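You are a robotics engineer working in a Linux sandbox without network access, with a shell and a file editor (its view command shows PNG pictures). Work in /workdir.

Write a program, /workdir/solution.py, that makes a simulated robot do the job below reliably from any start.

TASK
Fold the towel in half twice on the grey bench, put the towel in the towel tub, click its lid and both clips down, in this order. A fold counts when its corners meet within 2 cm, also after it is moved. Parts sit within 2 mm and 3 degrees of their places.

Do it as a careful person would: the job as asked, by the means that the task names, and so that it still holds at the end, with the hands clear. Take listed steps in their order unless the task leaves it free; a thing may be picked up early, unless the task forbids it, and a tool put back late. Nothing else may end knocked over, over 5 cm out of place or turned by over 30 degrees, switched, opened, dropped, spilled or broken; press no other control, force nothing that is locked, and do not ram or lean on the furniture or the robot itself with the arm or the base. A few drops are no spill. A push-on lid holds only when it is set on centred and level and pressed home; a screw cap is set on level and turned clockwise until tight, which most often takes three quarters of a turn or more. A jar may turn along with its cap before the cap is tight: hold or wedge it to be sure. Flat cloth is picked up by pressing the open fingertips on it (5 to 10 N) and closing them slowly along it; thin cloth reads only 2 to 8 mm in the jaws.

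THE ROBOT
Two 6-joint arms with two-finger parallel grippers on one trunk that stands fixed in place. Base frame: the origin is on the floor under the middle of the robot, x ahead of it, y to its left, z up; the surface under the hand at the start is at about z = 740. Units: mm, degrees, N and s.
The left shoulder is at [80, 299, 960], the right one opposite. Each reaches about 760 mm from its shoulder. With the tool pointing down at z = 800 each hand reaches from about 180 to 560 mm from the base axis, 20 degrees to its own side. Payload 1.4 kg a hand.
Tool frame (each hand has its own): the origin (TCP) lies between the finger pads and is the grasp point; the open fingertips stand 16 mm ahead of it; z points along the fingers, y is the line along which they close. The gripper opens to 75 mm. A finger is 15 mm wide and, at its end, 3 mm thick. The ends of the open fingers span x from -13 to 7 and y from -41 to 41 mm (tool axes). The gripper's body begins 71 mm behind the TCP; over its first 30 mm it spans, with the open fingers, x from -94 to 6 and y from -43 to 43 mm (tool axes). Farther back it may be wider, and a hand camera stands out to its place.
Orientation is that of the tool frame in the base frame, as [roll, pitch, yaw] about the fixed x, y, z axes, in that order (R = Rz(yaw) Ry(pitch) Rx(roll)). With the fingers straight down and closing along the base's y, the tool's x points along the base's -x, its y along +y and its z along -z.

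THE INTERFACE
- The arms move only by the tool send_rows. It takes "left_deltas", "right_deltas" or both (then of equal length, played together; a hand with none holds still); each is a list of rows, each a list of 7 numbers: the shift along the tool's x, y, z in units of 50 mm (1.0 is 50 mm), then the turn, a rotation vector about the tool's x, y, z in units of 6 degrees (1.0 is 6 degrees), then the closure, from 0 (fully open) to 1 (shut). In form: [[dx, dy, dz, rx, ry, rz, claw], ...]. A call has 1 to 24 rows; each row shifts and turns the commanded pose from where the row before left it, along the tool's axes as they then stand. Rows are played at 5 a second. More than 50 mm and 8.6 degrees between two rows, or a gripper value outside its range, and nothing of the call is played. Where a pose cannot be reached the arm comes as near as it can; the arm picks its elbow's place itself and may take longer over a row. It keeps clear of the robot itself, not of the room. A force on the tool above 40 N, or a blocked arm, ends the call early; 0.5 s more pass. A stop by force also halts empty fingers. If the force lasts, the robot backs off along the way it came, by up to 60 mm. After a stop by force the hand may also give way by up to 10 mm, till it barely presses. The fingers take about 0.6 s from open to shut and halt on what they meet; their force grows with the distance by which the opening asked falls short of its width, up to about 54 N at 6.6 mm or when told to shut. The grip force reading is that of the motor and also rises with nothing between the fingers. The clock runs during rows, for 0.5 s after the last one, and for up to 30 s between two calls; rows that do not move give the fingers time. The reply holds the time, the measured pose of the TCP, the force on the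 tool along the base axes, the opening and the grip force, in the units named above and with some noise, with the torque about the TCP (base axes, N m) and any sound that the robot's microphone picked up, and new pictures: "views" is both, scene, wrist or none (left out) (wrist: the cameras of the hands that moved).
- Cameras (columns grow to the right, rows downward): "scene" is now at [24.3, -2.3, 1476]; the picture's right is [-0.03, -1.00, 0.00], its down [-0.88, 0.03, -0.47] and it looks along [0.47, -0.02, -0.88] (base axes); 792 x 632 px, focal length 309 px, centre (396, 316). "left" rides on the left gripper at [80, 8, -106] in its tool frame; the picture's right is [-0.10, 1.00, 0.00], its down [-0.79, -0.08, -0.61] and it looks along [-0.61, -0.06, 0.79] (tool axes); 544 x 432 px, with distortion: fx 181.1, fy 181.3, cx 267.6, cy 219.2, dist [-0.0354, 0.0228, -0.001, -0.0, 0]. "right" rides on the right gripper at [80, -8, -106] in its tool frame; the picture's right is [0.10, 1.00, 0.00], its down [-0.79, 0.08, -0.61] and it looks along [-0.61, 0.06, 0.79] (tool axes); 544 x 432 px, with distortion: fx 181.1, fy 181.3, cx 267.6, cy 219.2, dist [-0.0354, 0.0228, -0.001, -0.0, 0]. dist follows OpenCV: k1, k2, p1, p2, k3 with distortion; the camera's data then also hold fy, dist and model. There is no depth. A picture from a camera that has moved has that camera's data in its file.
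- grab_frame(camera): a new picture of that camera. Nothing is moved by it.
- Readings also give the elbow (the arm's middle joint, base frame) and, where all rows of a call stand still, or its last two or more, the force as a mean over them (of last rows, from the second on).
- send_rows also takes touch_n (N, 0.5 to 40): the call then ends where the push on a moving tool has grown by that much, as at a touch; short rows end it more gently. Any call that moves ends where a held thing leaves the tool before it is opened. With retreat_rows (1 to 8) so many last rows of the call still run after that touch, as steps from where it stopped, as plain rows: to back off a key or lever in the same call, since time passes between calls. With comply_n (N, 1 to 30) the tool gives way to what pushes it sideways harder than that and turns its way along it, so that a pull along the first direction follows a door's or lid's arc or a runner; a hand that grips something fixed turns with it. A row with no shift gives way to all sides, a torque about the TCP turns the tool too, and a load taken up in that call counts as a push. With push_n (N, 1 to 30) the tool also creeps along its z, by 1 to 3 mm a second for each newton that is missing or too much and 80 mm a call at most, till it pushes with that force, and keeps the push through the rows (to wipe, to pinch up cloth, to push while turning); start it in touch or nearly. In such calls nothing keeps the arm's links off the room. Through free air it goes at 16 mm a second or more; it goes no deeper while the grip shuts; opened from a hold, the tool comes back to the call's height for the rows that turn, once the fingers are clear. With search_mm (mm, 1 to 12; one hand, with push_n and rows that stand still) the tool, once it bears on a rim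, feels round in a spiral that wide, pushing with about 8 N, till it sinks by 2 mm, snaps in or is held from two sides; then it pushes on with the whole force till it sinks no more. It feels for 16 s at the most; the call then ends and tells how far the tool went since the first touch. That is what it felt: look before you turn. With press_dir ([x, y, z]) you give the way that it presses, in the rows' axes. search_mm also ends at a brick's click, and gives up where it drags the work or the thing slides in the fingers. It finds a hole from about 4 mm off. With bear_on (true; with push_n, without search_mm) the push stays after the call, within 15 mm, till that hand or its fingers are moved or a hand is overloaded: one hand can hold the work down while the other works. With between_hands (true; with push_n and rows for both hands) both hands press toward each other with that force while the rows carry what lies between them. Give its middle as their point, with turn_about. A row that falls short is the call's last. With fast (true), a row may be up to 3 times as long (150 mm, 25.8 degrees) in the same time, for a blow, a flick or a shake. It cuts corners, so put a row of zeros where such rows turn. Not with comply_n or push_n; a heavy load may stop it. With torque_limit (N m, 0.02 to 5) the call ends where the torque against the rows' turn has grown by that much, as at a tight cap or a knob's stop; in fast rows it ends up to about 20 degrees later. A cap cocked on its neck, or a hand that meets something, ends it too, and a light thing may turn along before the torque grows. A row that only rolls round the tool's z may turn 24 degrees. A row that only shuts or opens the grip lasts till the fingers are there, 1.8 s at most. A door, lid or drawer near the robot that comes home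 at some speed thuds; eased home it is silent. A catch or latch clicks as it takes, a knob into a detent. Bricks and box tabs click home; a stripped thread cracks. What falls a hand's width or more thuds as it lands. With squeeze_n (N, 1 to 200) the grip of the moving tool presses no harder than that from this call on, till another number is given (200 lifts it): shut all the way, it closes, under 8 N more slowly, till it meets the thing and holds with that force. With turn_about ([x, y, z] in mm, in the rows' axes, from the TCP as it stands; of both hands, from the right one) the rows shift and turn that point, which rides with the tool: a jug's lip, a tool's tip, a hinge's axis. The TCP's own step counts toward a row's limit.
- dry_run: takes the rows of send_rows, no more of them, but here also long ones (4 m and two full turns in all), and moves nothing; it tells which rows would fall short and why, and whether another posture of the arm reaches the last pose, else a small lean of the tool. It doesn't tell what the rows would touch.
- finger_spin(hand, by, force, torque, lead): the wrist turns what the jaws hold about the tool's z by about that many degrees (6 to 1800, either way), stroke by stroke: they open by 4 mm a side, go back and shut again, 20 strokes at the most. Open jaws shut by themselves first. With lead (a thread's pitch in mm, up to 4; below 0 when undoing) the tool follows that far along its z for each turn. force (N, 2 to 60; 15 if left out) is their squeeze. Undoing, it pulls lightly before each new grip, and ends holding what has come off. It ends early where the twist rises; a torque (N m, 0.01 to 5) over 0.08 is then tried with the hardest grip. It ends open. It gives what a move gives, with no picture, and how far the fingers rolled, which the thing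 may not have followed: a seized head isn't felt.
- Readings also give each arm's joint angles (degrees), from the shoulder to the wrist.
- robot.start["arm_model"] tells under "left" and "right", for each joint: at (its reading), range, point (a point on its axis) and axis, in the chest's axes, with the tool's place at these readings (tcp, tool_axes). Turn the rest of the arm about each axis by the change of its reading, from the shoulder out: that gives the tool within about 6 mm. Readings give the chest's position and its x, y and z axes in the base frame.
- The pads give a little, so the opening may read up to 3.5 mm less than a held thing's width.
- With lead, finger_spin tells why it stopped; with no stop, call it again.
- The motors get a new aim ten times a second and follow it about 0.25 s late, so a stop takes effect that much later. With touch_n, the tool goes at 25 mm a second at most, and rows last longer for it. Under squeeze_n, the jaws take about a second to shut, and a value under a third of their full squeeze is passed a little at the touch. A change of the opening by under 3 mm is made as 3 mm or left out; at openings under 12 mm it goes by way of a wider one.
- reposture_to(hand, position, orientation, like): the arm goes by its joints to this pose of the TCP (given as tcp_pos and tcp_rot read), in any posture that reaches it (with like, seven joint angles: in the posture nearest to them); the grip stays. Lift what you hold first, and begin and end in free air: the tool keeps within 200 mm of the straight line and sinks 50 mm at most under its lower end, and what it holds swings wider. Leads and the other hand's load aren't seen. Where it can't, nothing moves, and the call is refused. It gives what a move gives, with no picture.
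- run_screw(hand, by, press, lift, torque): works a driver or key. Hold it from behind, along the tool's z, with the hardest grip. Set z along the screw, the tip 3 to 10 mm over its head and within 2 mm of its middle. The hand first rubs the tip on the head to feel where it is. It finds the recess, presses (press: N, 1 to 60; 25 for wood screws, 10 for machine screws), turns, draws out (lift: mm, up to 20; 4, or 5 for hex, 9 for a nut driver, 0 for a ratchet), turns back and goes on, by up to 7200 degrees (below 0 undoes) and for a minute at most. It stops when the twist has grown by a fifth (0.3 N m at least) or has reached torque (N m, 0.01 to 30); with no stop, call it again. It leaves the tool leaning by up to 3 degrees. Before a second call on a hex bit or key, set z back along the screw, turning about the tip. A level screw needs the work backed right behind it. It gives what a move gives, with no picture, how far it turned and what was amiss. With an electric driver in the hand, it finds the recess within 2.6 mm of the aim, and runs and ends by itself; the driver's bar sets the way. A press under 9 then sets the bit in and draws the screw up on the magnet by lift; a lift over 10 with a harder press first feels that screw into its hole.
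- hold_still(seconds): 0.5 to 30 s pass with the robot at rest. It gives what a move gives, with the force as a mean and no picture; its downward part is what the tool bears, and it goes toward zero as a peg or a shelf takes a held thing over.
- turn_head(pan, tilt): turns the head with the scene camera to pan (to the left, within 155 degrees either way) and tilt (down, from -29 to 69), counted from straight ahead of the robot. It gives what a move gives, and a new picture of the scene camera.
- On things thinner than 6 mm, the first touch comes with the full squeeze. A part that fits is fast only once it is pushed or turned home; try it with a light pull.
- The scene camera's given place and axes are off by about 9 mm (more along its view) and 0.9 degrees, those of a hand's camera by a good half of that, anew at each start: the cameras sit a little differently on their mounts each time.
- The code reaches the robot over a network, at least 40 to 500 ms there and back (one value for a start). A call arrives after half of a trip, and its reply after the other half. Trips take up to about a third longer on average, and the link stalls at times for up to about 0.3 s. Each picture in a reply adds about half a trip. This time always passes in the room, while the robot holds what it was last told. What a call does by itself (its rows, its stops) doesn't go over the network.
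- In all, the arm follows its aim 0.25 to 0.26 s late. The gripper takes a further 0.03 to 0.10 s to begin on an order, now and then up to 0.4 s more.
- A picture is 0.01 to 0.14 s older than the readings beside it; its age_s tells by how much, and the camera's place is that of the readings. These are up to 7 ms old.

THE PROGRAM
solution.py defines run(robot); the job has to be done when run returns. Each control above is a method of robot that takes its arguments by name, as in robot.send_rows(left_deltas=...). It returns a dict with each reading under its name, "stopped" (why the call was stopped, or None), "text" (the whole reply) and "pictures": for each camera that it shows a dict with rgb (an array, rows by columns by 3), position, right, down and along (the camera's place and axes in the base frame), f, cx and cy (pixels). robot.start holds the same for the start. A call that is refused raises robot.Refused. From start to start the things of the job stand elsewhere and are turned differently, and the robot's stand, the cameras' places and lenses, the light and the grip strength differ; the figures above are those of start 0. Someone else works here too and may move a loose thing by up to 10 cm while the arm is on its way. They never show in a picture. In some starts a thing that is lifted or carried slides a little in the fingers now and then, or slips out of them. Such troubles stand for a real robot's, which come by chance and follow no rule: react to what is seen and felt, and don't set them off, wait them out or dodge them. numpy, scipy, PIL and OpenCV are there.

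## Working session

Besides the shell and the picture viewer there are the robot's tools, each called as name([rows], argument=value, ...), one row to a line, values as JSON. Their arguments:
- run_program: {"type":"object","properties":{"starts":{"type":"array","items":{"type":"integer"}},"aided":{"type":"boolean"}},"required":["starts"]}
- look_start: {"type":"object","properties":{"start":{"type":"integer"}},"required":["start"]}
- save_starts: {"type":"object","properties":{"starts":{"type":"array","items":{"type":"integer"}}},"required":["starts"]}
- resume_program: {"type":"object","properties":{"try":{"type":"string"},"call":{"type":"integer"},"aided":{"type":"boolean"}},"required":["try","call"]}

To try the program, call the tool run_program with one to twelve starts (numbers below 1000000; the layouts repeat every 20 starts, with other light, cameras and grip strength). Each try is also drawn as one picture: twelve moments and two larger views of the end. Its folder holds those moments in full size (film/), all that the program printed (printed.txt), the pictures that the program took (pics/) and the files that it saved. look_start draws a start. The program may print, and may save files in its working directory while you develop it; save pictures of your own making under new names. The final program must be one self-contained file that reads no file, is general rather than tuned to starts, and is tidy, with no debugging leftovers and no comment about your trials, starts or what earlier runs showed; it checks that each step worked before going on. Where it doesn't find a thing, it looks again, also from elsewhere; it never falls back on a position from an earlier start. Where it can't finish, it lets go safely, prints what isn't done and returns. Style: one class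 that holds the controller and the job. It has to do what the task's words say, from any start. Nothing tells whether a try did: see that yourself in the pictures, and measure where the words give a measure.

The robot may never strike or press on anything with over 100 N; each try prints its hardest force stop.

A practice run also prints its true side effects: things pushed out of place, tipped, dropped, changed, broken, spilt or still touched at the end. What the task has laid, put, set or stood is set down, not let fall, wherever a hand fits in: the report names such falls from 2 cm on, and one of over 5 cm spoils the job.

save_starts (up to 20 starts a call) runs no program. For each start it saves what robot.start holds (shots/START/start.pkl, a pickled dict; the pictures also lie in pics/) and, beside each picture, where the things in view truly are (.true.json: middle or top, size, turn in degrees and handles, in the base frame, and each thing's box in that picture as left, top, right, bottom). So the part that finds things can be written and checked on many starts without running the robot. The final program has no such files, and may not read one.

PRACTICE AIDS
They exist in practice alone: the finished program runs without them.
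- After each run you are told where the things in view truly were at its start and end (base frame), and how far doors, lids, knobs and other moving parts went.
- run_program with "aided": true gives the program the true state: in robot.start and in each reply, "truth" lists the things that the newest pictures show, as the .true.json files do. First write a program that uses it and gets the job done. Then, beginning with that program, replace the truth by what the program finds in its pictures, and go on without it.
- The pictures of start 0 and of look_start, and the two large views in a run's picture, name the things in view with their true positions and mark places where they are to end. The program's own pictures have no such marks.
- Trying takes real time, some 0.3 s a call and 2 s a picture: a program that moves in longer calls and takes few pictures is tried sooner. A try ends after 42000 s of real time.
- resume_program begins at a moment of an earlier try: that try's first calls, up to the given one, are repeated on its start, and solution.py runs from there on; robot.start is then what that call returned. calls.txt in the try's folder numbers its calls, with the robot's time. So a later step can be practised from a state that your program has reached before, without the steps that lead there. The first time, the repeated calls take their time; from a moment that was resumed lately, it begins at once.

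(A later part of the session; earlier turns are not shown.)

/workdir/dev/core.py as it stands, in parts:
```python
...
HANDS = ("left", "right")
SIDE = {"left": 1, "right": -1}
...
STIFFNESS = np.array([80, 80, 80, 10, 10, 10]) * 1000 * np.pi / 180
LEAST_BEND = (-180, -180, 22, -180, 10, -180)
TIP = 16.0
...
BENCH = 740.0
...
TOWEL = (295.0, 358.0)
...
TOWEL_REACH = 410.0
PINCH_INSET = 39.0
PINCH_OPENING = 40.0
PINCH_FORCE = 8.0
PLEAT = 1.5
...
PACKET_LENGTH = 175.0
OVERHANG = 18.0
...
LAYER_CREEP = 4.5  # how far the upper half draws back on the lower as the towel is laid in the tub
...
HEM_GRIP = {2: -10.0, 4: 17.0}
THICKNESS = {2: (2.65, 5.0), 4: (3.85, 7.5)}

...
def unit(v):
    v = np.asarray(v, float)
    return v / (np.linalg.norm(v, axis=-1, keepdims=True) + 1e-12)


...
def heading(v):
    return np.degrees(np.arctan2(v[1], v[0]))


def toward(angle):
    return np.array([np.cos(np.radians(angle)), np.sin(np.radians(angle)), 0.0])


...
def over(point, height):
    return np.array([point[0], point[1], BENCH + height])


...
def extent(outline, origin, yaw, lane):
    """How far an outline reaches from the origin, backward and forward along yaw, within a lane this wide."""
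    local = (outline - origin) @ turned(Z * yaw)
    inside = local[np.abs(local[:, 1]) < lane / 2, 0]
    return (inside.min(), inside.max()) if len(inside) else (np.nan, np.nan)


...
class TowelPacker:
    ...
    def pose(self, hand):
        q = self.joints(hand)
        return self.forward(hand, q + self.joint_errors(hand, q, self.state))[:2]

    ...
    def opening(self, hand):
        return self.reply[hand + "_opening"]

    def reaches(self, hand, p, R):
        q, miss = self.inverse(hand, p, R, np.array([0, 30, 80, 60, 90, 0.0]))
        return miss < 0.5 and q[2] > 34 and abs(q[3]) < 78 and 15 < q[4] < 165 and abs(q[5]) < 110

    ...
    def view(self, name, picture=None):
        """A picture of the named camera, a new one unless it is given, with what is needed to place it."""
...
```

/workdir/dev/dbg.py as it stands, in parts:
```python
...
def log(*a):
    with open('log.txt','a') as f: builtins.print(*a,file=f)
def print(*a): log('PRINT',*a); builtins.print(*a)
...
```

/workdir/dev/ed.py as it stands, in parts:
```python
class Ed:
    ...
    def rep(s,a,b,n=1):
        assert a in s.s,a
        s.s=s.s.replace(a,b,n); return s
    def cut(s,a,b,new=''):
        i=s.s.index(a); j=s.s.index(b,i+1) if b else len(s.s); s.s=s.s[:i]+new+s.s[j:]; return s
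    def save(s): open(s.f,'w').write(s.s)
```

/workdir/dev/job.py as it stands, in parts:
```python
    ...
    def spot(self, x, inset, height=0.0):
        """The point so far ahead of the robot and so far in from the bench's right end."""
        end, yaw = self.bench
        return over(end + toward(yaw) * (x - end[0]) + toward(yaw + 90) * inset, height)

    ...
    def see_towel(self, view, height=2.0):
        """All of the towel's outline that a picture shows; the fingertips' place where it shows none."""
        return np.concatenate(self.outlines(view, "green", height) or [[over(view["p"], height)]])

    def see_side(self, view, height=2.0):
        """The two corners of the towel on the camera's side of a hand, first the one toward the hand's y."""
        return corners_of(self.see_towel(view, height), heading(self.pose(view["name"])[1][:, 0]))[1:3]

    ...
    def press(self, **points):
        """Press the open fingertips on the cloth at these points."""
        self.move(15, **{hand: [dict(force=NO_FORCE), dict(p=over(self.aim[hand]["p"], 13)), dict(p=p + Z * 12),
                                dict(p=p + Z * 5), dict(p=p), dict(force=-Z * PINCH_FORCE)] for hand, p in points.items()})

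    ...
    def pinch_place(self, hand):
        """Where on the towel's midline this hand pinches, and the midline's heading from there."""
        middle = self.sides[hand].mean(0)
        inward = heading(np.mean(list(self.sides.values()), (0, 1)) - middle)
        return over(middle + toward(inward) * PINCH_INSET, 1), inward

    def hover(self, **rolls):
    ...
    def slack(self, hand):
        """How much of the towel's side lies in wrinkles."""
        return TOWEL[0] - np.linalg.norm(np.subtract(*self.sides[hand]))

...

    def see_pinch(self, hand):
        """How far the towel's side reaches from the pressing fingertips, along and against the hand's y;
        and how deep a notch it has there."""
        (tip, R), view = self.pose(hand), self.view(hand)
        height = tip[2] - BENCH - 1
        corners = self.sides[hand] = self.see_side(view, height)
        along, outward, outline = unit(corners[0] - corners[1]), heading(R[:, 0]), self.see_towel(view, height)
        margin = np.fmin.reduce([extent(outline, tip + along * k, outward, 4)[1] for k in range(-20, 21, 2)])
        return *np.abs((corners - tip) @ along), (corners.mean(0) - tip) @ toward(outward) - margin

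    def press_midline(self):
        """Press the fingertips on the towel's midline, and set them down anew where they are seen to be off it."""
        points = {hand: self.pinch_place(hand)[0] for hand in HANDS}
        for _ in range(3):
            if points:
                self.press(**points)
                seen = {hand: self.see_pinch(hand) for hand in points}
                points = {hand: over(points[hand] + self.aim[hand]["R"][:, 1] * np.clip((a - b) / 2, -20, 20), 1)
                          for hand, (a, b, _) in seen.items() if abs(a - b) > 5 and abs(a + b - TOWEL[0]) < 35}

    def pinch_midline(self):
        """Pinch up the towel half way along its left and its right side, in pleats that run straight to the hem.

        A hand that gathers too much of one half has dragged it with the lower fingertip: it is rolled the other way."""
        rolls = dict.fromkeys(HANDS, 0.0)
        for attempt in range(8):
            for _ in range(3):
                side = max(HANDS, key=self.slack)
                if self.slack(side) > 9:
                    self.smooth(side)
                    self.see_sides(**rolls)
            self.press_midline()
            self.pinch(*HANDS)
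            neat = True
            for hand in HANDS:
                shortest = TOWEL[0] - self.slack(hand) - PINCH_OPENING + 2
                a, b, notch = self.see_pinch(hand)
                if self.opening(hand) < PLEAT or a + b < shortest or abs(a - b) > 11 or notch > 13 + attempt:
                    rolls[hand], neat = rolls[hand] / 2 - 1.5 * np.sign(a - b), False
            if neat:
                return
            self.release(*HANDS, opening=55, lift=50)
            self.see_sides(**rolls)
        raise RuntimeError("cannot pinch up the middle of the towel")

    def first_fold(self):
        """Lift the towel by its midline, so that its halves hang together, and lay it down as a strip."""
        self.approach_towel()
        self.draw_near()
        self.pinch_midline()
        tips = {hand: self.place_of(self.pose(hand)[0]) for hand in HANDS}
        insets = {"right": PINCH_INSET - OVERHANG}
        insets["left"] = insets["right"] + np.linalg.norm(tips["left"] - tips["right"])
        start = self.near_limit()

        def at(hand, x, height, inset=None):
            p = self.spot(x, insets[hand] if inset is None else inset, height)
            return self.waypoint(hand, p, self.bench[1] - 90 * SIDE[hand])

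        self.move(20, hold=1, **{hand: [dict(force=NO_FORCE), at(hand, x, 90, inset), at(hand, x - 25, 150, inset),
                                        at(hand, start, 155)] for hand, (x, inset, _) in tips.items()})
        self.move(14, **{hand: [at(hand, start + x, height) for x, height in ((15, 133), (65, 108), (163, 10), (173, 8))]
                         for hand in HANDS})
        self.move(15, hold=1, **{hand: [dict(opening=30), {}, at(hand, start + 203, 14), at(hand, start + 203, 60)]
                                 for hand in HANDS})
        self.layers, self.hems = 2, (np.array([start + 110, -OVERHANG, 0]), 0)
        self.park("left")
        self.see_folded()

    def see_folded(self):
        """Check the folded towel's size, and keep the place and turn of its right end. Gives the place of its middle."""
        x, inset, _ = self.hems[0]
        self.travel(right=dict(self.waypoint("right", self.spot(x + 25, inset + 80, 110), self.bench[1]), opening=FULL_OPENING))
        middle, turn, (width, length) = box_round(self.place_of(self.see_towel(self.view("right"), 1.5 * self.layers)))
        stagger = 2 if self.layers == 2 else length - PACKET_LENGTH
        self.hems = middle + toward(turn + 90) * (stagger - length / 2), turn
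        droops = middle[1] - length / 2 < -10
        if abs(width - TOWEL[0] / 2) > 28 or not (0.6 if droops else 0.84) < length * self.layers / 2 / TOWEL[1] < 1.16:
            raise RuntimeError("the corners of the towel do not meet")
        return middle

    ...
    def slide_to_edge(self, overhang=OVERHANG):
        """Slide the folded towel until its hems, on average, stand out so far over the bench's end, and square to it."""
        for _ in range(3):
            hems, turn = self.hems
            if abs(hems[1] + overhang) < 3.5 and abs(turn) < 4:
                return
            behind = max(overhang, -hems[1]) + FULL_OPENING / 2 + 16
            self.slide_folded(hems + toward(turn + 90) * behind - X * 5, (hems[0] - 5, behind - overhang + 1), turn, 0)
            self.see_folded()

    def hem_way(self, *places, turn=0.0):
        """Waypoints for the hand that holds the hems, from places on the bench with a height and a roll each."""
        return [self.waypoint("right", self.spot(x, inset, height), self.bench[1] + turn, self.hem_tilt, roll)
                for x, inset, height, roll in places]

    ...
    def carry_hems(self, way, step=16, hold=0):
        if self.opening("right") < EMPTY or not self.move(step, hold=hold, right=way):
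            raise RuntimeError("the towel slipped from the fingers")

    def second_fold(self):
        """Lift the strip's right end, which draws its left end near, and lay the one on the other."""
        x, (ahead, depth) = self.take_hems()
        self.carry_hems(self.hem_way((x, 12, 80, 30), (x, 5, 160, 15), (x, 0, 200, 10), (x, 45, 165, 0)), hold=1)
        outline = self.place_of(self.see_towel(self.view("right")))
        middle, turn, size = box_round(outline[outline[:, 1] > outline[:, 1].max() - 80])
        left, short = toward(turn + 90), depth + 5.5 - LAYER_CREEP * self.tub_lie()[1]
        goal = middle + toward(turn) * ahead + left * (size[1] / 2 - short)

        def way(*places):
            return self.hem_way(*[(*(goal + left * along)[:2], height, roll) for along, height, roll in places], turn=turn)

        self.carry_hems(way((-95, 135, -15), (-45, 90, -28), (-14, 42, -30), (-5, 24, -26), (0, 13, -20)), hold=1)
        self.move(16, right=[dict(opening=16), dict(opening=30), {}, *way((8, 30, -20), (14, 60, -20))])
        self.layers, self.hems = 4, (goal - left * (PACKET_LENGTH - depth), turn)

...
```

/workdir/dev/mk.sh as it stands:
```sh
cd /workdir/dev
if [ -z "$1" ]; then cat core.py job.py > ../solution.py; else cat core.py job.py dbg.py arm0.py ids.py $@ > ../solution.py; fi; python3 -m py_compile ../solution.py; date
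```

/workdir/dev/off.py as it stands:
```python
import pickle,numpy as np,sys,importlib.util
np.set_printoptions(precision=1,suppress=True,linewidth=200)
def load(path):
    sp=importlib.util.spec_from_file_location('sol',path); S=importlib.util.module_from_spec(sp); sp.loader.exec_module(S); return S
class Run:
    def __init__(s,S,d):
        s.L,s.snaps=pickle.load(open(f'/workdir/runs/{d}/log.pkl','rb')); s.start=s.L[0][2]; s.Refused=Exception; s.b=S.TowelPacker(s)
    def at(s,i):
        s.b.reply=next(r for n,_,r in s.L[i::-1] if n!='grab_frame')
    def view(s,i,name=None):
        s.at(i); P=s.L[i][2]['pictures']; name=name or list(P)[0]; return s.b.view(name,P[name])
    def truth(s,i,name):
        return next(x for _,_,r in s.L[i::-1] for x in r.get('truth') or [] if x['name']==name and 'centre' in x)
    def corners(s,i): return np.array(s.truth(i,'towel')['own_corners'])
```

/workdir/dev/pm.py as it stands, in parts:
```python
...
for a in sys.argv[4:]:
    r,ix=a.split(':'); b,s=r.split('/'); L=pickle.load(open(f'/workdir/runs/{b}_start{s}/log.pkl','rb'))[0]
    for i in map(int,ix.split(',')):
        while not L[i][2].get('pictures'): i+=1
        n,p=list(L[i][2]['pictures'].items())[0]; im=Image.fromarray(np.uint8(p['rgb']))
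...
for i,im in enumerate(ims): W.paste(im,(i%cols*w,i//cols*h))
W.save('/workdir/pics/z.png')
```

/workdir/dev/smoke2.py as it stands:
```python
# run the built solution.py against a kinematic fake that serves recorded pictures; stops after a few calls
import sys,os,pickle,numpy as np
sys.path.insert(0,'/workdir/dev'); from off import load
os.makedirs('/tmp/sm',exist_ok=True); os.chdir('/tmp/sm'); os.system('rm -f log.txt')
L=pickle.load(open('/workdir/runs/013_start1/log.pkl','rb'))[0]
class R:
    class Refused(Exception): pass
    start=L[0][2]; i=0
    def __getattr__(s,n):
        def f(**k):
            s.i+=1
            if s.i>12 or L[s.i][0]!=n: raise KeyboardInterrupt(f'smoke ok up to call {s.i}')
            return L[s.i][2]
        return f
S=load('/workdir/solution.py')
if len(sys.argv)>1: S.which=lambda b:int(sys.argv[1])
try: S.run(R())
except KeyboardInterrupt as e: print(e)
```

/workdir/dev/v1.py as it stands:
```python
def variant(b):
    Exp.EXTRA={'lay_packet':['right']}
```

```bash
cd /workdir/dev && sed -i 's/(\\S+) \\((\\S+) (\\S+)\\)/(\\S+) \\((\\S+) ([^)]+)\\)/' n4.py && python3 n4.py 034
```

```text
start lie gripz | bench err | depth seen, true (c0 c1), held | left end seen - true mean, moved | hand-goal | flap laid, freed | out
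 107 a  8.7 |  7.9 | 17.2, 22.6 19.5 |  4.0,  0.0  0.5 | -0.2 z15.2 | 18.7 10.8, 23.7 12.7 | -5.4  turn -0.0 -1.0
 118 x  2.8 |  3.8 | 17.4, 15.2  8.4 |  0.2,  0.5  4.0 | -0.5 z18.2 | 17.6  4.6, 20.7  6.7 | -8.7  turn 2.2 1.9
 120 x  6.9 |  4.0 | 19.9, 20.4 19.2 | -1.1,  4.0  5.0 | -0.5 z15.4 | 27.6 17.6, 31.6 27.6 |  2.0  turn -1.3 -0.1
 122 x  9.7 |  8.7 | 19.7, 25.6 22.7 |  7.9,  1.5  1.5 | -1.5 z15.2 | 14.9  8.8, 20.9 14.9 |  2.5  turn 0.2 0.4
123 -
 125 a  3.7 | -1.0 | 17.5, 10.7  6.0 | -0.7,  1.0  1.0 | -1.0 z17.2 | 22.6 14.5, 27.7 16.6 | -8.0  turn 3.1 2.1
 126 a  9.9 |  2.4 | 21.5, 21.0 19.0 |  0.6,  1.0  5.0 | -0.3 z14.7 | 29.6 18.5, 36.6 30.6 | -2.5  turn 0.0 0.2
 129 x  3.2 | 14.5 | 16.6, 26.7 21.7 |  5.0,  3.0  4.0 | -3.0 z17.5 | 17.2  4.3, 20.2  7.2 | -5.5  turn -1.4 -2.4
 132 x  3.8 | -5.2 | 17.9,  8.6  4.6 | -14.4,  3.5  3.5 | -0.4 z14.1 | 34.2 29.3, 39.2 32.2 | -1.0  turn 2.0 1.0
 133 a  3.1 |  0.8 | 16.5,  5.5  2.9 | -5.3,  0.0  4.0 |  0.9 z14.6 | 29.4 17.5, 31.4 22.6 | -7.6  turn 5.5 5.3
 135 a  5.0 | -5.6 | 20.6, 12.2  6.3 | -8.8,  1.0  0.5 | -2.3 z16.3 | 29.4 20.4, 31.4 21.4 | -15.5  turn 1.9 0.8
 137 x  5.5 | -1.2 | 16.6, 11.7  7.6 | -5.4,  0.0  0.0 | -1.9 z15.1 | 25.3 14.3, 26.3 16.3 | -4.1  turn 0.9 0.0
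```

```bash
cd /workdir/dev && for s in 107 118 120 122 125 126 129 132 133 135 137; do echo -n "$s "; sed -n '/first_fold/,/second_fold/p' ../runs/034_start$s/log.txt | grep -E '^ +(see_folded|box)' | head -8 | sed 's/ *see_folded//; s/ *box (([^)]*) [^ ]* / /; s/ 3.0)/)/' | tr -d '\n'; echo; done
cat > n5.py <<'EOF'
# first fold offsets against what the pinch check saw
import sys,re,glob,pickle,numpy as np
rows=[]
for b in sys.argv[1:]:
  for d in sorted(glob.glob(f'/workdir/runs/{b}_start*')):
    try: txt=open(d+'/log.txt').read()
    except Exception: continue
    k=[int(m) for m in re.findall(r'#(\d+) t\d+ r\d+ first_fold ',txt)]
    if len(k)<3: continue
    L=pickle.load(open(d+'/log.pkl','rb'))[0]
    def C(i): return np.array(next(x for _,_,r in L[i::-1] for x in r.get('truth') or [] if x['name']=='towel')['own_corners'])
    v=[]
    for h in('right','left'):
        a,b_,n=map(float,re.findall(r'see_pinch \(%s \((\S+) (\S+) ([^)]+)\)'%h,txt)[-1]); v+=[a-b_]
    c=C(k[0]); e=C(k[-1]); rows.append([*v,*(c[0]-c[1]),*(c[3]-c[2]),*(e[0]-e[1])[:2],*(e[3]-e[2])[:2]])
A=np.array(rows); np.set_printoptions(precision=1,suppress=True,linewidth=200); print(len(A)); print('a-b r l | hanging r xyz, l xyz | laid r xy, l xy'); print(A.mean(0)); print(A.std(0))
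M=np.c_[np.ones(len(A)),A[:,:2]]; co=np.linalg.lstsq(M,A[:,8:],rcond=None)[0]; np.set_printoptions(precision=2); print(co); print((A[:,8:]-M@co).std(0))
EOF
python3 n5.py 029 031 032 034
```

```text
107  (154 364)) ((409 -19.2) -0.05)
118  (156 361)) ((409 -25.2) 1.2) (155)) ((410 -21.8) 1.5) (155)) ((414 -20.6) 2.2)
120  (155 369)) ((402 -22.7) -1.1) (155 367)) ((401 -20.9) -1.3)
122  (156 367)) ((409 -23.8) 0.21) (155 366)) ((408 -21.3) 0.15)
125  (156 364)) ((411 -25.7) 1.3) (155 364)) ((413 -23.5) 1.9) (155 364)) ((415 -22.6) 2.3) (154 365)) ((419 -21.2) 3.1)
126  (155 367)) ((406 -21.3) 0.02)
129  (156)) ((404 -21.9) -1.3) (155 358)) ((403 -20.2) -1.4) (155 359)) ((402 -19.8) -1.4)
132  (156 358)) ((407 -21.8) 2.1) (155 359)) ((406 -21.3) 2.0)
133  (154)) ((411 -24.5) 2.5) (153 359)) ((415 -22.8) 3.2) (153 361)) ((420 -22.0) 4.4) (153 363)) ((427 -19.5) 5.5)
135  (156)) ((449 -28.1) 1.7) (155 358)) ((449 -25.3) 1.7) (155 357)) ((449 -25.0) 1.7) (156 358)) ((451 -24.9) 1.9)
137  (154 361)) ((410 -24.3) 0.63) (153 358)) ((409 -22.1) 0.71) (154)) ((410 -20.8) 0.91)
35
a-b r l | hanging r xyz, l xyz | laid r xy, l xy
[ 2.3  1.2 -6.8 -2.9 -0.8 -9.9 -3.8 -1.4 -4.7 -4.  -7.2 -4.4]
[1.5 2.5 2.  2.1 0.9 4.8 4.2 5.3 1.4 2.9 5.3 2.4]
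[[-4.5  -3.31 -6.51 -3.83]
 [-0.08 -0.21 -0.28 -0.25]
 [ 0.03 -0.14 -0.04 -0.  ]]
[1.39 2.83 5.27 2.35]
```

```bash
cd /workdir/dev && cat pm.py; cat > pp.py <<'EOF'
# montage of logged pictures: pp.py cols crop scale RUN:call,call ...
import sys,pickle,numpy as np,cv2
from PIL import Image
cols=int(sys.argv[1]); crop=None if sys.argv[2]=='-' else list(map(int,sys.argv[2].split(','))); sc=float(sys.argv[3]); ims=[]
for a in sys.argv[4:]:
    r,cs=a.split(':'); b,s=r.split('/'); L=pickle.load(open(f'/workdir/runs/{b}_start{s}/log.pkl','rb'))[0]
    for c in cs.split(','):
        im=list(L[int(c)][2]['pictures'].values())[0]['rgb']
        if crop: im=im[crop[1]:crop[3],crop[0]:crop[2]]
        im=cv2.resize(np.ascontiguousarray(im),None,fx=sc,fy=sc,interpolation=cv2.INTER_CUBIC); cv2.putText(im,f'{s}:{c}',(4,14),0,0.5,(255,0,0),1); ims.append(im)
h=max(i.shape[0] for i in ims); w=max(i.shape[1] for i in ims); M=np.zeros((-(-len(ims)//cols)*h,cols*w,3),np.uint8)
for k,i in enumerate(ims): M[k//cols*h:k//cols*h+i.shape[0],k%cols*w:k%cols*w+i.shape[1]]=i
Image.fromarray(M).save('/workdir/pics/z.png')
EOF
python3 pp.py 2 - 1.2 034/118:33,39,43,52
```

```text
# montage by call index: pm.py cols crop(l,t,r,b|-) scale run:idx[,idx..] ...   idx may be "name+k": k-th picture after ...
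import sys,pickle,numpy as np
from PIL import Image,ImageDraw
cols=int(sys.argv[1]); crop=None if sys.argv[2]=='-' else tuple(map(int,sys.argv[2].split(','))); sc=float(sys.argv[3]); ims=[]
for a in sys.argv[4:]:
    r,ix=a.split(':'); b,s=r.split('/'); L=pickle.load(open(f'/workdir/runs/{b}_start{s}/log.pkl','rb'))[0]
    for i in map(int,ix.split(',')):
        while not L[i][2].get('pictures'): i+=1
        n,p=list(L[i][2]['pictures'].items())[0]; im=Image.fromarray(np.uint8(p['rgb']))
        if n=='scene': im=im.crop((210,170,560,448)).resize((544,432),Image.BICUBIC)
        if crop: im=im.crop(crop) if n!='scene' else im.resize((crop[2]-crop[0],crop[3]-crop[1]))
        im=im.resize((int(im.width*sc),int(im.height*sc)),Image.BICUBIC); ImageDraw.Draw(im).text((3,3),f'{s} #{i} {n}',fill='red'); ims.append(im)
w,h=ims[0].size; W=Image.new('RGB',(w*cols,h*((len(ims)+cols-1)//cols)))
for i,im in enumerate(ims): W.paste(im,(i%cols*w,i//cols*h))
W.save('/workdir/pics/z.png')
```

View /workdir/pics/z.png

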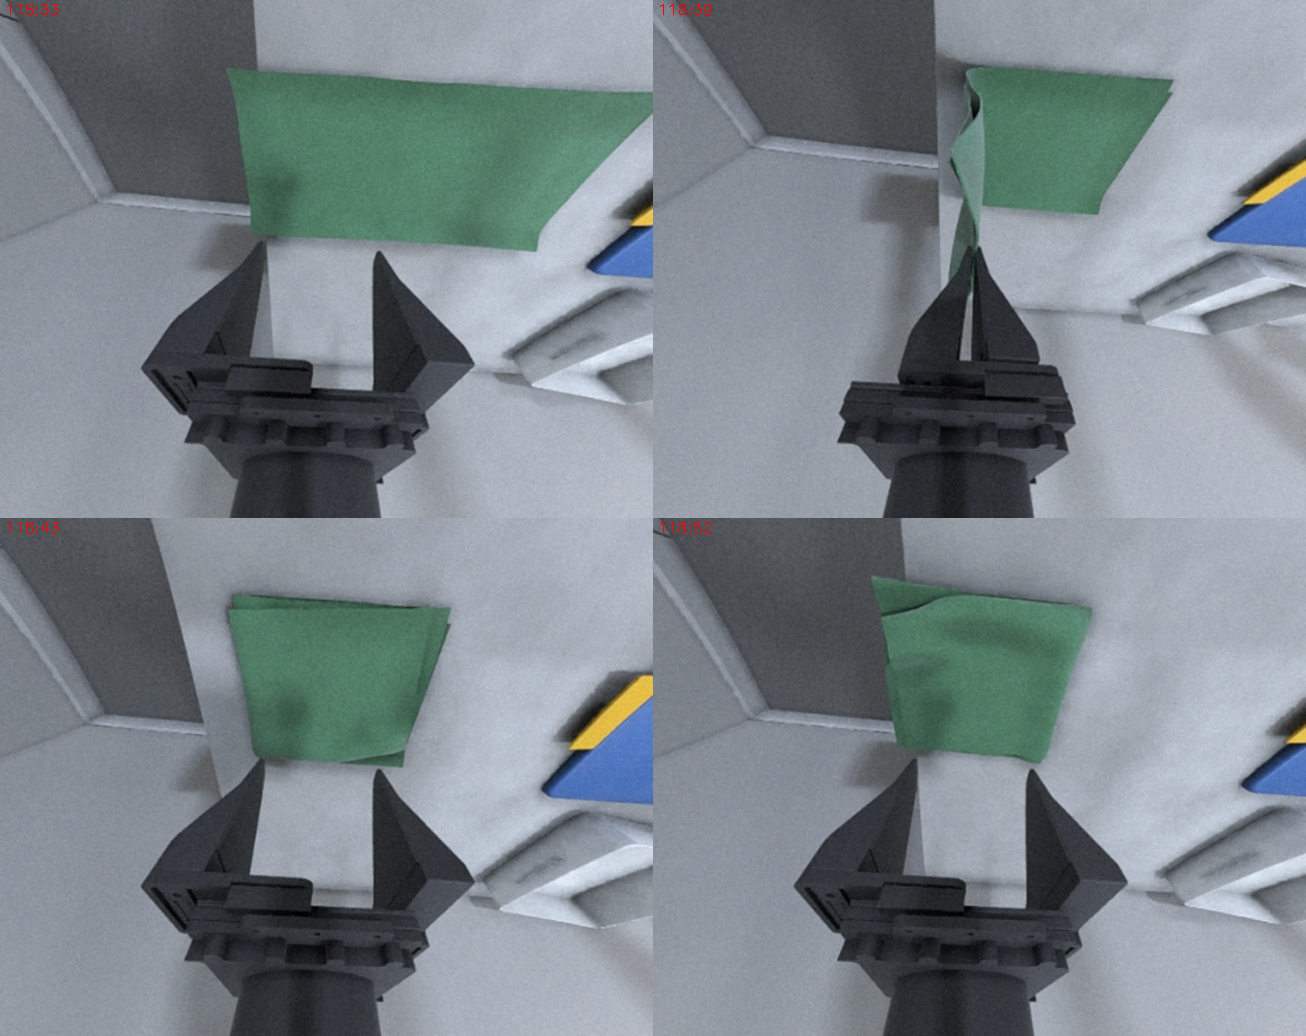

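```bash
cd /workdir/dev && grep -v -E 'see_side|refine' ../runs/034_start123/log.txt | cut -c1-170 | sed 's/ d [0-9 ]*x[0-9]*//' | head -70; python3 - <<'EOF'
import pickle
L=pickle.load(open('/workdir/runs/034_start123/log.pkl','rb'))[0]
for i,(n,k,r) in enumerate(L):
    if n=='send_rows' and i>len(L)-22: print(i,r['left_joint angles'],r['left_wrist_force'],r['left_elbow'])
print(L[0][2]['arm_model']['left']['range'])
EOF
```

```text
#1 t5 r14 park  l(260 559 241) e1 o75.0 r(259 -559 241) e2 o75.0 | c0(319 -388 743) c3(318 -35 741) top 764 tub(652 154 769 69 0) lid(389 155 750 -
#3 t12 r41 hover  l(461 -82 49) e3 o40.0 r(464 -354 55) e4 o40.0 | 
    find_bench_end ((466 -398 740) 1.0)
#6 t17 r61 drag_towel  l(433 56 109) e2 o40.0 r(348 -231 70) e1 o75.0 | 
#7 t21 r161 drag_towel  r(294 -232 30) e2 o75.0 | c0(264 -392 743) c3(271 -35 741) top 748
#8 t23 r168 drag_towel  r(464 -346 72) e2 o75.0 | 
#9 t27 r182 hover  l(419 -68 36) e17 o40.0 r(426 -346 53) e2 o39.5 | 
#12 t30 r223 press  l(418 -75 0.09) e2 o40.0 r(417 -348 1.9) e2 o39.5 | 
    see_pinch (left (141 149 4.0) 40)
    see_pinch (right (152 146 3.7) 40)
#15 t34 r279 press  l(413 -73 0.13) e3 o40.0 r(414 -348 1.9) e1 o39.5 | c0(264 -392 743) c3(271 -35 741) top 748
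    see_pinch (left (143 145 4.9) 40)
    see_pinch (right (148 149 3.6) 40)
#18 t45 r451 pinch  l(414 -74 0.24) e2 o2.0 r(411 -350 1.6) e3 o0.0 | c0(281 -394 743) c3(290 -35 741) top 756
    see_pinch (left (130 126 10.2) 2.0)
    see_pinch (right (127 150 15.0) 0.00)
#21 t52 r524 release  l(413 -74 49) e3 o54.7 r(413 -350 50) e2 o55.3 | c0(252 -380 743) c3(286 -25.0 741) top 750
#22 t54 r528 hover  l(417 -74 54) e4 o39.7 r(423 -350 52) e1 o40.3 | 
#25 t59 r540 drag_towel  l(384 66 110) e2 o39.7 r(536 -158 74) e3 o75.0 | 
#26 t63 r561 drag_towel  r(564 -162 26.6) e5 o75.0 | c0(280 -371 743) c3(328 -21.0 741) top 748
#27 t65 r565 drag_towel  r(403 -354 70) e2 o75.0 | 
#28 t69 r574 hover  l(439 -74 35) e17 o39.7 r(406 -353 52) e2 o40.0 | 
#31 t72 r597 press  l(476 -97 18.2) e21 o39.5 r(435 -349 1.9) e1 o39.9 | 
    see_pinch (left (160 127 -5.8) 40)
    see_pinch (right (149 145 5.2) 40)
   >> 34 ['stopped in row 8 (left hand): the force on the tool passed its limit at 40 N (the readings are from after the stop); the commanded pose is now the mea']
PRINT Stopped: the arm was stopped: stopped in row 8 (left hand): the force on the tool passed its limit at 40 N (the readings are from after the stop); the commanded pos
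   >> 35 ['stopped in row 8 (left hand): the force on the tool passed its limit at 40 N (the readings are from after the stop); the commanded pose is now the mea']
PRINT The left hand could not be taken away: the arm was stopped: stopped in row 8 (left hand): the force on the tool passed its limit at 40 N (the readings are from afte
#36 t80 r646 release  r(433 -350 79) e3 o75.0 | c0(294 -381 743) c3(326 -25.0 741) top 747
#37 t85 r658 park  r(259 -560 240) e1 o75.0 | 
END c0(294 -381 743) c3(326 -25.0 741) top 747 tub(652 154 769 69 0) lid(389 155 750 -90 0) clips 100 100
18 [48.4, 66.3, 0.0, 51.3, 50.4, 81.9, -39.2] [2.0, -0.5, 7.4] [233.9, 104.0, 1066.0]
21 [48.4, 63.0, 0.0, 46.6, 58.3, 81.5, -38.9] [-1.3, 0.8, -0.4] [229.1, 109.0, 1080.0]
22 [48.7, 66.9, 0.0, 37.7, 64.5, 83.5, -37.5] [-2.0, 3.0, 0.4] [233.1, 101.9, 1063.2]
25 [38.8, 31.5, 0.0, 88.8, 51.0, 82.6, -47.2] [1.8, 0.1, -0.5] [183.0, 201.1, 1184.9]
26 [38.7, 31.5, 0.0, 88.8, 51.0, 82.6, -47.2] [1.4, -1.4, -0.1] [183.0, 201.1, 1184.9]
27 [38.8, 31.5, 0.0, 88.8, 51.0, 82.6, -47.2] [0.5, -0.4, 0.0] [183.0, 201.1, 1184.9]
28 [44.7, 68.2, 0.0, 39.6, 59.9, 75.1, -49.6] [7.4, -7.0, -1.1] [248.0, 113.9, 1058.2]
31 [43.6, 77.9, 0.0, 24.7, 58.4, 74.2, -50.6] [3.5, -3.3, 9.9] [262.0, 107.9, 1015.0]
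34 [43.5, 77.1, 0.0, 28.2, 58.7, 74.0, -51.2] [7.0, -6.8, -0.9] [260.9, 109.1, 1019.0]
35 [43.5, 72.9, 0.0, 26.3, 69.3, 74.3, -50.9] [3.3, -3.5, -1.0] [258.1, 113.1, 1038.0]
36 [43.5, 73.3, 0.0, 26.1, 69.0, 74.3, -51.0] [5.1, -5.3, -0.7] [257.9, 112.1, 1035.9]
37 [43.5, 73.0, 0.0, 26.3, 68.8, 74.3, -51.0] [4.7, -3.9, -0.5] [257.8, 112.8, 1036.9]
[[-148.0, 173.0], [-88.0, 118.0], [0.0, 0.0], [2.0, 175.0], [-88.0, 88.0], [2.0, 178.0], [-118.0, 118.0]]
```

```bash
cd /workdir/dev && cat mock.py | head -70; python3 - <<'EOF'
import pickle,glob,re,collections,numpy as np
D=collections.defaultdict(list)
for d in sorted(glob.glob('/workdir/runs/03[24]_start*')):
    L=pickle.load(open(d+'/log.pkl','rb'))[0]
    for m in re.finditer(r'#(\d+) t\d+ r\d+ (\w+) (.*?)\|',open(d+'/log.txt').read()):
        for h,e in re.findall(r'([lr])\([^)]*\) e(\d+)',m[3]):
            H={'l':'left','r':'right'}[h]; r=L[int(m[1])][2]; q=r[H+'_joint angles'][3]
            if q<48: D[m[2]+' '+h].append((q,int(e),np.linalg.norm(r[H+'_wrist_force'])))
for k,v in D.items(): v=np.array(v); print(k,len(v),'min q %.0f max e %d max F %.0f'%(v[:,0].min(),v[:,1].max(),v[:,2].max()))
EOF
```

```text
# kinematic robot + idealised perception: catches logic and reach errors
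import sys,json,os,traceback
from off import *
from scipy.spatial.transform import Rotation as Rot
os.system('cat /workdir/dev/core.py /workdir/dev/job.py > /tmp/m.py'); S=load('/tmp/m.py'); globals().update({k:v for k,v in vars(S).items() if not k.startswith('__')})
S.STIFFNESS=S.STIFFNESS*1e3
def poly(c): return np.concatenate([np.linspace(c[i],c[(i+1)%4],200) for i in range(4)])
class Fake:
    class Refused(Exception): pass
    def __init__(s,n):
        s.start=pickle.load(open(f'/workdir/shots/{n}/start.pkl','rb')); s.r=dict(s.start); s.notes=[]
    def note(s,t):
        f=sys._getframe(1)
        while f.f_code.co_name in('send_rows','play','move','travel'): f=f.f_back
        if not s.notes or s.notes[-1][0]!=(f.f_code.co_name,t[:6]): s.notes.append(((f.f_code.co_name,t[:6]),t))
    def send_rows(s,**k):
        r=dict(s.r); r['text']=''; r['stopped']=None; b=s.b; P={}
        for h in HANDS:
            p=np.array(r[h+'_tcp_pos']); R=Rot.from_euler('xyz',r[h+'_tcp_rot'],degrees=True).as_matrix(); q=np.array(r[h+'_joint angles'])[JOINTS]; P[h]=[]
            for row in k.get(h+'_deltas',[]):
                assert np.isfinite(row).all()
                p=p+R@row[:3]*50; R=R@turned(np.array(row[3:6])*6); r[h+'_opening']=max(b.thick[h],75*(1-row[6])); q0=q; q,e=b.inverse(h,p+16*R[:,2],R,q); n=len(k[h+'_deltas'])
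                if e>1 or q[2]<17 or q[2]>165: s.note(f'reach {h} {p} {q} {e:.0f}')
                if np.abs(q-q0).max()>30: s.note(f'jump {h} {p} {q-q0}')
                t,_,pts,_=b.forward(h,q); ch=[*pts[1:5],t,p+R@[90,0,-115]]; P[h].append(np.concatenate([np.linspace(u,v,5) for u,v in zip(ch,ch[1:])]))
                if min(x[0] for x in ch[2:])<200 and p[2]<900: s.note(f'stand {h} {p}')
            if not P[h]: t,_,pts,_=b.forward(h,q); ch=[*pts[1:5],t,p+R@[90,0,-115]]; P[h]=[np.concatenate([np.linspace(u,v,5) for u,v in zip(ch,ch[1:])])]*24
            r[h+'_tcp_pos']=p.tolist(); r[h+'_tcp_rot']=Rot.from_matrix(R).as_euler('xyz',degrees=True).tolist(); r[h+'_joint angles']=np.insert(q,2,0).tolist()
        d=min(np.linalg.norm(u[:,None]-v,axis=2).min() for u,v in zip(P['left'],P['right']))
        if d<130: s.note(f'arms {d:.0f}')
        if min(b.aim[h]['force'][2] for h in HANDS)<-10: r['text']='heard: snap click'
        r['t']+=n*.2+.7; s.r=r; return r
class M(TowelPacker):
    def __init__(s,n):
        f=Fake(n); super().__init__(f); f.b=s; s.thick={'left':2,'right':2}
        T={x['name']:x for x in json.load(open(f'/workdir/shots/{n}/pics/000_scene.true.json'))['things']}
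        s.c=np.array(T['towel']['own_corners']); s.ye=T['grey bench']['top'][1]-650; s.wall=T['grey bench']['top'][0]+280
        s.W={k:[np.array([*T[m]['centre'][:2],740.]),turned(Z*T[m]['yaw'])] for k,m in(('lid','blue tub lid'),('tub','towel tub'))}; s.att={}; s.tub0=s.W['tub']; s.on=False
    def view(s,name,picture=None): return dict(name=name,p=np.zeros(3))
    def sync(s,k):
        p,R=s.W[k]; s.state[s.slots[k]]=(*p[:2],heading(R[:,0])) if k=='tub' else (*(p-Z*740),0,0,heading(R[:,0])); return .5
    def find_lid(s,v,*a): return s.sync('lid')
    def find_tub(s,v): return s.sync('tub')
    def find_towel(s,v): s.tracing=v,0,0; return True
    def refine(s,v,things,*a): [s.sync(k) for k in things if k!='towel']; return .5
    def find_bench_end(s,v,near): s.bench=np.array([400,s.ye,740.]),0.; return True
    def see_towel(s,v,height=2): return poly(s.c)
    def smooth(s,h):
        a=s.sides[h].copy(); r=super().smooth(h); s.c[1]=s.c[0]+s.c[2]-s.c[3]; s.c=s.c+(s.sides[h]-a)[0]; return r
    def rect(s,x0,x1,y0,y1): s.c=np.array([(x0,y0,741),(x1,y0,741),(x1,y1,741),(x0,y1,741.)])
    def play(s,aims,o):
        f=sys._getframe(2); name=f.f_code.co_name; was={h:s.aim[h]['opening'] for h in HANDS}; before=s.pose('right')[0]
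        if name=='take_handle': s.thick['left']=15
        n=super().play(aims,o); tip,R=s.pose('left')
        for k,(a,A) in s.att.items(): s.W[k]=[tip+R@a,R@A]
        if s.aim['left']['opening']>0: s.att={}
        elif was['left']>0: s.att={k:(R.T@(s.W[k][0]-tip),R.T@s.W[k][1]) for k in {'take_tub':['tub'],'take_handle':['lid']+['tub']*s.on}.get(name,[])}
        if name=='set_lid' and 'snap' in s.heard: s.on=True; s.att['tub']=(R.T@(s.W['tub'][0]-tip),R.T@s.W['tub'][1]); s.robot.note('lid %s %.0f'%(s.W['lid'][0]-s.W['tub'][0],wrapped(heading(s.W['lid'][1][:,0])-heading(s.W['tub'][1][:,0]),180)))
        if was['right']==0 and s.aim['right']['opening']>0:
            x,y,_=before
            if name in('first_fold','lay_strip'): s.rect(x-137,x+11,y-40,y+318); s.thick['right']=4.2
            if name=='second_fold': s.rect(x-64,x+84,y+14-180,y+14)
            if name=='lay_packet': x,y,_=s.W['tub'][0]; s.rect(x-70,x+70,y-70,y+70); s.robot.note('T*%s tilt %.0f/%.0f'%(s.W['tub'][0][:2].round(),s.hem_tilt,np.degrees(np.arcsin(-s.aim['right']['R'][2,0]))))
        if name=='carry_hems' and s.layers==2 and s.aim['right']['p'][2]>880: s.c[2:,1]=s.ye+216
        if name=='slide_folded' and any(a['right']['force'].any() for a in aims): s.c[:,1]+=s.pose('right')[0][1]-before[1]
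        return n
for n in map(int,sys.argv[1:]) if sys.argv[1:] else range(20):
    S.print=lambda *a:a[0].startswith('The towel lies') or print(*a)
    b=M(n)
    try: b.run()Traceback (most recent call last):
  File "<stdin>", line 7, in <module>
KeyError: 'right_joint angles'
```

```bash
cd /workdir/dev && python3 - <<'EOF'
import pickle,glob,re,collections,numpy as np
D=collections.defaultdict(list)
for d in sorted(glob.glob('/workdir/runs/03[24]_start*')):
    L=pickle.load(open(d+'/log.pkl','rb'))[0]
    for m in re.finditer(r'#(\d+) t\d+ r\d+ (\w+) (.*?)\|',open(d+'/log.txt').read()):
        for h,e in re.findall(r'([lr])\([^)]*\) e(\d+)',m[3]):
            H={'l':'left','r':'right'}[h]; r=next(x[2] for x in L[int(m[1])::-1] if x[0]=='send_rows'); q=r[H+'_joint angles'][3]
            if q<48 or int(e)>12 and m[2] in('hover','see_folded','take_tub','take_handle'): D[m[2]+' '+h].append((q,int(e),np.linalg.norm(r[H+'_wrist_force'])))
for k,v in D.items(): v=np.array(v); print(k,len(v),'min q %.0f max e %d max F %.0f'%(v[:,0].min(),v[:,1].max(),v[:,2].max()))
EOF
cat ed.py; python3 mock.py 2>&1 | cut -c1-200
```

```text
drag_towel r 18 min q 35 max e 7 max F 12
first_fold l 38 min q 35 max e 9 max F 12
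take_tub l 14 min q 19 max e 18 max F 11
close_clip r 20 min q 35 max e 8 max F 10
release l 28 min q 17 max e 12 max F 10
pinch_hem r 5 min q 36 max e 16 max F 12
press r 4 min q 38 max e 9 max F 13
pinch r 4 min q 37 max e 11 max F 13
lay_packet r 4 min q 43 max e 4 max F 3
hover l 23 min q 33 max e 17 max F 10
press l 9 min q 25 max e 21 max F 12
pinch l 6 min q 23 max e 3 max F 10
set_lid l 26 min q 38 max e 12 max F 14
slide_tub l 11 min q 39 max e 4 max F 10
take_handle l 1 min q 108 max e 23 max F 6
second_fold r 1 min q 44 max e 3 max F 10
class Ed:
    def __init__(s,f): s.f='/workdir/dev/'+f; s.s=open(s.f).read()
    def rep(s,a,b,n=1):
        assert a in s.s,a
        s.s=s.s.replace(a,b,n); return s
    def cut(s,a,b,new=''):
        i=s.s.index(a); j=s.s.index(b,i+1) if b else len(s.s); s.s=s.s[:i]+new+s.s[j:]; return s
    def save(s): open(s.f,'w').write(s.s)
0 t228 home [-11.   0.] 0 ['lay_packet: T*[380. -65.] tilt 15/14', 'set_lid: lid [  0.  -0. -51.] 0']
1 t227 home [-10.   0.] -0 ['lay_packet: T*[380. -40.] tilt 15/14', 'set_lid: lid [  0.  -0. -51.] 0']
2 t224 home [-10.   0.] -0 ['lay_packet: T*[ 380. -114.] tilt 15/14', 'set_lid: lid [ -0.   0. -51.] 0']
3 t243 home [-11.   0.] 0 ['lay_packet: T*[ 399. -138.] tilt 15/14', 'set_lid: lid [ -0.   0. -51.] 0']
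4 t226 home [-13.   1.] -0 ['lay_packet: T*[ 380. -125.] tilt 15/14', 'set_lid: lid [ -0.   0. -51.] 0']
5 t239 home [-13.  -0.] 0 ['park: stand left [341.7 113.6 895.3]', 'lay_packet: T*[390. -30.] tilt 15/14', 'set_lid: lid [ -0.   0. -51.] -0']
6 t232 home [-12.   1.] -0 ['carry_hems: stand right [322.4 -99.8 792.5]', 'lay_packet: T*[ 380. -108.] tilt 15/14', 'set_lid: lid [ -0.   0. -51.] -0']
7 t232 home [-13.   1.] -0 ['carry_hems: stand right [ 329.7 -117.7  802.5]', 'lay_packet: T*[ 380. -126.] tilt 15/14', 'set_lid: lid [ -0.   0. -51.] -0']
8 t236 home [-10.  -0.] 0 ['carry_hems: stand right [322.4 -64.8 792.5]', 'lay_packet: T*[380. -73.] tilt 15/14', 'set_lid: lid [ -0.   0. -51.] -0']
9 t246 home [-12.  -0.] 0 ['lay_packet: T*[394. -30.] tilt 15/14', 'set_lid: lid [ -0.   0. -51.] 0']
10 t226 home [-10.  -0.] -0 ['lay_packet: T*[ 380. -133.] tilt 15/14', 'set_lid: lid [ -0.   0. -51.] 0']
11 t248 home [-12.   0.] -0 ['lay_packet: T*[ 397. -102.] tilt 15/14', 'set_lid: lid [ -0.   0. -51.] -0']
12 t228 home [-10.   0.] -0 ['lay_packet: T*[380. -65.] tilt 15/14', 'set_lid: lid [  0.  -0. -51.] 0']
13 t237 home [-12.  -0.] 0 ['lay_packet: T*[397. -30.] tilt 15/14', 'set_lid: lid [ -0.   0. -51.] -0']
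14 t234 home [-13.   1.] -0 ['lay_packet: T*[390. -71.] tilt 15/14', 'set_lid: lid [ -0.   0. -51.] -0']
15 t251 home [-11.   0.] -0 ['lay_packet: T*[439. -97.] tilt 15/14', 'set_lid: lid [ -0.   0. -51.] -0']
16 t227 home [-10.   0.] -0 ['lay_packet: T*[380. -65.] tilt 15/14', 'set_lid: lid [  0.  -0. -51.] 0']
17 t228 home [-13.   1.] -0 ['lay_packet: T*[ 380. -138.] tilt 15/14', 'set_lid: lid [ -0.   0. -51.] 0']
18 t247 home [-12.  -0.] 0 ['lay_packet: T*[400. -30.] tilt 15/14', 'set_lid: lid [ -0.   0. -51.] 0']
19 t227 home [-11.   0.] -0 ['lay_packet: T*[ 380. -145.] tilt 15/14', 'set_lid: lid [ -0.   0. -51.] 0']
```

```bash
cd /workdir/dev && for s in 107 118 120 122 125 126 129 132 133 135 137; do echo -n "$s "; grep -B1 -A1 -m1 second_fold ../runs/034_start$s/log.txt | grep -v second_fold | tr -d '\n'; echo; done; cat res.py t_f2.py
```

```text
107     take_hems (399 (-10.3 17.2))    box ((403 178 2.0) -1.0 (153 79))
118     take_hems (404 (-9.7 17.4))    box ((404 189 2.0) 1.9 (154 79))
120     take_hems (391 (-11.0 19.9))    box ((402 181 2.0) -0.15 (156 80))
122     take_hems (398 (-9.0 19.7))    box ((405 181 2.0) 0.37 (154 78))
125     take_hems (409 (-10.2 17.5))    box ((409 188 2.0) 2.1 (155 80))
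126     take_hems (396 (-10.5 21.5))    box ((405 182 2.0) 0.17 (154 79))
129     take_hems (392 (-9.0 16.6))    box ((400 178 2.0) -2.4 (154 80))
132     take_hems (396 (-10.3 17.9))    box ((398 184 2.0) 0.97 (155 79))
133     take_hems (417 (-9.0 16.5))    box ((414 187 2.0) 5.3 (153 80))
135     take_hems (441 (-9.2 20.6))    box ((445 182 2.0) 0.82 (155 79))
137     take_hems (400 (-10.3 16.6))    box ((405 186 2.0) 0.01 (155 79))
# res.py RUN CALL trial.py : debug build that restores the controller's state at that call and runs trial(s)
import sys,pickle,base64,zlib,os
run,call,f=sys.argv[1],int(sys.argv[2]),sys.argv[3]
L,snaps=pickle.load(open(f'/workdir/runs/{run}/log.pkl','rb')); k=max(k for k in snaps if k<=call)
open('/tmp/snap.py','w').write("import base64,zlib\nSNAP=%r\ndef variant(b):\n    b.__dict__.update(pickle.loads(zlib.decompress(base64.b64decode(SNAP)))); Exp.run=trial\n"%base64.b64encode(zlib.compress(snaps[k])))
os.system(f'sh /workdir/dev/mk.sh {f} /tmp/snap.py')

def trial(s):
    Exp.EXTRA={'carry':['right','scene']}
    s.layers=2; s.hems=(s.place_of(s.strip['right']),0)
    s.second_fold(); s.turn_packet(); s.slide_to_edge(OVERHANG)
```

```bash
cd /workdir/dev && python3 - <<'EOF'
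from ed import Ed
Ed('core.py').rep("LEAST_BEND = (-180, -180, 22,","LEAST_BEND = (-180, -180, 34,").rep("q[2] > 34 and","q[2] > 46 and").rep(
"PINCH_INSET = 39.0\n","PINCH_INSET = 39.0\nPINCH_LEAD = {\"left\": 4.3, \"right\": 1.3}  # short of the midline, as the near half hangs askew and comes to lie longer\n").rep("2: (2.65, 5.0)","2: (2.4, 5.0)").save()
e=Ed('job.py')
e.rep("""        return over(middle + toward(inward) * PINCH_INSET, 1), inward
""","""        return over(middle + toward(inward) * PINCH_INSET - toward(inward + 90 * SIDE[hand]) * PINCH_LEAD[hand], 1), inward
""")
e.cut("    def see_pinch(self, hand):","    def pinch_midline",'''    def see_pinch(self, hand):
        """How long the towel's side is, how far along the hand's y the fingertips' place on it lies, and how deep
        a notch it has there."""
        (tip, R), view = self.pose(hand), self.view(hand)
        height = tip[2] - BENCH - 1
        corners = self.sides[hand] = self.see_side(view, height)
        along, outward, outline = unit(corners[0] - corners[1]), heading(R[:, 0]), self.see_towel(view, height)
        margin = np.fmin.reduce([extent(outline, tip + along * k, outward, 4)[1] for k in range(-20, 21, 2)])
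        middle = corners.mean(0) - tip
        return TOWEL[0] - self.slack(hand), middle @ along - SIDE[hand] * PINCH_LEAD[hand], middle @ toward(outward) - margin

    def press_midline(self):
        """Press the fingertips on the towel's midline, and set them down anew where they are seen to be off it."""
        points = {hand: self.pinch_place(hand)[0] for hand in HANDS}
        for _ in range(3):
            if points:
                self.press(**points)
                seen = {hand: self.see_pinch(hand) for hand in points}
                points = {hand: over(points[hand] + self.aim[hand]["R"][:, 1] * np.clip(off, -20, 20), 1)
                          for hand, (length, off, _) in seen.items() if abs(off) > 2.5 and abs(length - TOWEL[0]) < 35}

''')
e.rep("""                a, b, notch = self.see_pinch(hand)
                if self.opening(hand) < PLEAT or a + b < shortest or abs(a - b) > 11 or notch > 13 + attempt:
                    rolls[hand], neat = rolls[hand] / 2 - 1.5 * np.sign(a - b), False
""","""                length, off, notch = self.see_pinch(hand)
                if self.opening(hand) < PLEAT or length < shortest or abs(off) > 5 or notch > 13 + attempt:
                    rolls[hand], neat = rolls[hand] / 2 - 1.5 * np.sign(off), False
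""")
e.rep('insets = {"right": PINCH_INSET - OVERHANG}','insets = {"right": PINCH_INSET + 2 - OVERHANG}')
e.rep("self.spot(x + 25, inset + 80, 110)","self.spot(x + 25, inset + 50, 110)")
e.rep("if abs(hems[1] + overhang) < 3.5 and abs(turn) < 4:","if -7 < hems[1] + overhang < 3 and abs(turn) < 4:")
e.rep("""        self.carry_hems(self.hem_way((x, 12, 80, 30), (x, 5, 160, 15), (x, 0, 200, 10), (x, 45, 165, 0)), hold=1)
""","""        self.carry_hems(self.hem_way((x, 12, 80, 30), (x, 5, 160, 15), (x, 0, 200, 10), (x, 45, 165, 0),
                                     (x, 105, 135, -15), (x, 150, 95, -27)), hold=1)
""").rep("outline[:, 1].max() - 80","outline[:, 1].max() - 55").rep("depth + 5.5 - LAYER_CREEP","depth + 1 - LAYER_CREEP").rep("way((-95, 135, -15), (-45, 90, -28), (-14, 42, -30)","way((-14, 42, -30)")
e.rep("self.layers, self.hems = 4, (goal - left * (PACKET_LENGTH - depth), turn)","self.layers, self.hems = 4, (goal - left * (PACKET_LENGTH - depth), turn)")
e.save()
EOF
python3 mock.py 2>&1 | cut -c1-220; sh mk.sh v1.py; python3 smoke2.py 2>&1 | tail -3
```

```text
0 t230 home [-12.   0.] 0 ['lay_packet: T*[380. -65.] tilt 15/14', 'set_lid: lid [  0.  -0. -51.] 0']
1 t229 home [-11.   0.] -0 ['lay_packet: T*[380. -40.] tilt 15/14', 'set_lid: lid [  0.  -0. -51.] 0']
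2 t234 home [-11.   0.] -0 ['lay_packet: T*[ 380. -114.] tilt 15/14', 'set_lid: lid [ -0.   0. -51.] 0']
3 t253 home [-10.   0.] 0 ['lay_packet: T*[ 399. -138.] tilt 15/14', 'set_lid: lid [ -0.   0. -51.] 0']
4 t228 home [-12.   0.] -0 ['lay_packet: T*[ 380. -125.] tilt 15/14', 'set_lid: lid [ -0.   0. -51.] 0']
5 t241 home [-12.  -0.] 0 ['park: stand left [341.1 113.6 894.8]', 'lay_packet: T*[390. -30.] tilt 15/14', 'set_lid: lid [ -0.   0. -51.] -0']
6 t234 home [-11.   0.] -0 ['carry_hems: stand right [322.4 -99.8 792.5]', 'lay_packet: T*[ 380. -108.] tilt 15/14', 'set_lid: lid [ -0.   0. -51.] -0']
7 t234 home [-12.   0.] -0 ['carry_hems: stand right [ 329.7 -117.7  802.5]', 'lay_packet: T*[ 380. -126.] tilt 15/14', 'set_lid: lid [ -0.   0. -51.] -0']
8 t238 home [-11.   0.] -0 ['carry_hems: stand right [322.4 -64.8 792.5]', 'lay_packet: T*[380. -73.] tilt 15/14', 'set_lid: lid [ -0.   0. -51.] -0']
9 t249 home [-11.  -0.] 0 ['lay_packet: T*[394. -30.] tilt 15/14', 'set_lid: lid [ -0.   0. -51.] 0']
10 t228 home [-10.  -0.] -0 ['lay_packet: T*[ 380. -133.] tilt 15/14', 'set_lid: lid [ -0.   0. -51.] 0']
11 t250 home [-11.   0.] -0 ['lay_packet: T*[ 397. -102.] tilt 15/14', 'set_lid: lid [ -0.   0. -51.] -0']
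12 t231 home [-11.   0.] -0 ['lay_packet: T*[380. -65.] tilt 15/14', 'set_lid: lid [  0.  -0. -51.] 0']
13 t239 home [-11.  -0.] 0 ['lay_packet: T*[397. -30.] tilt 15/14', 'set_lid: lid [ -0.   0. -51.] -0']
14 t236 home [-12.   0.] -0 ['lay_packet: T*[390. -71.] tilt 15/14', 'set_lid: lid [ -0.   0. -51.] -0']
15 t253 home [-10.   0.] -0 ['lay_packet: T*[439. -97.] tilt 15/14', 'set_lid: lid [ -0.   0. -51.] -0']
16 t230 home [-11.   0.] -0 ['lay_packet: T*[380. -65.] tilt 15/14', 'set_lid: lid [  0.  -0. -51.] 0']
17 t237 home [-12.   0.] -0 ['lay_packet: T*[ 380. -138.] tilt 15/14', 'set_lid: lid [ -0.   0. -51.] 0']
18 t250 home [-11.  -0.] 0 ['lay_packet: T*[400. -30.] tilt 15/14', 'set_lid: lid [ -0.   0. -51.] 0']
19 t236 home [-10.   0.] -0 ['lay_packet: T*[ 380. -145.] tilt 15/14', 'set_lid: lid [ -0.   0. -51.] 0']
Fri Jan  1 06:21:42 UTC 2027
smoke ok up to call 9
```

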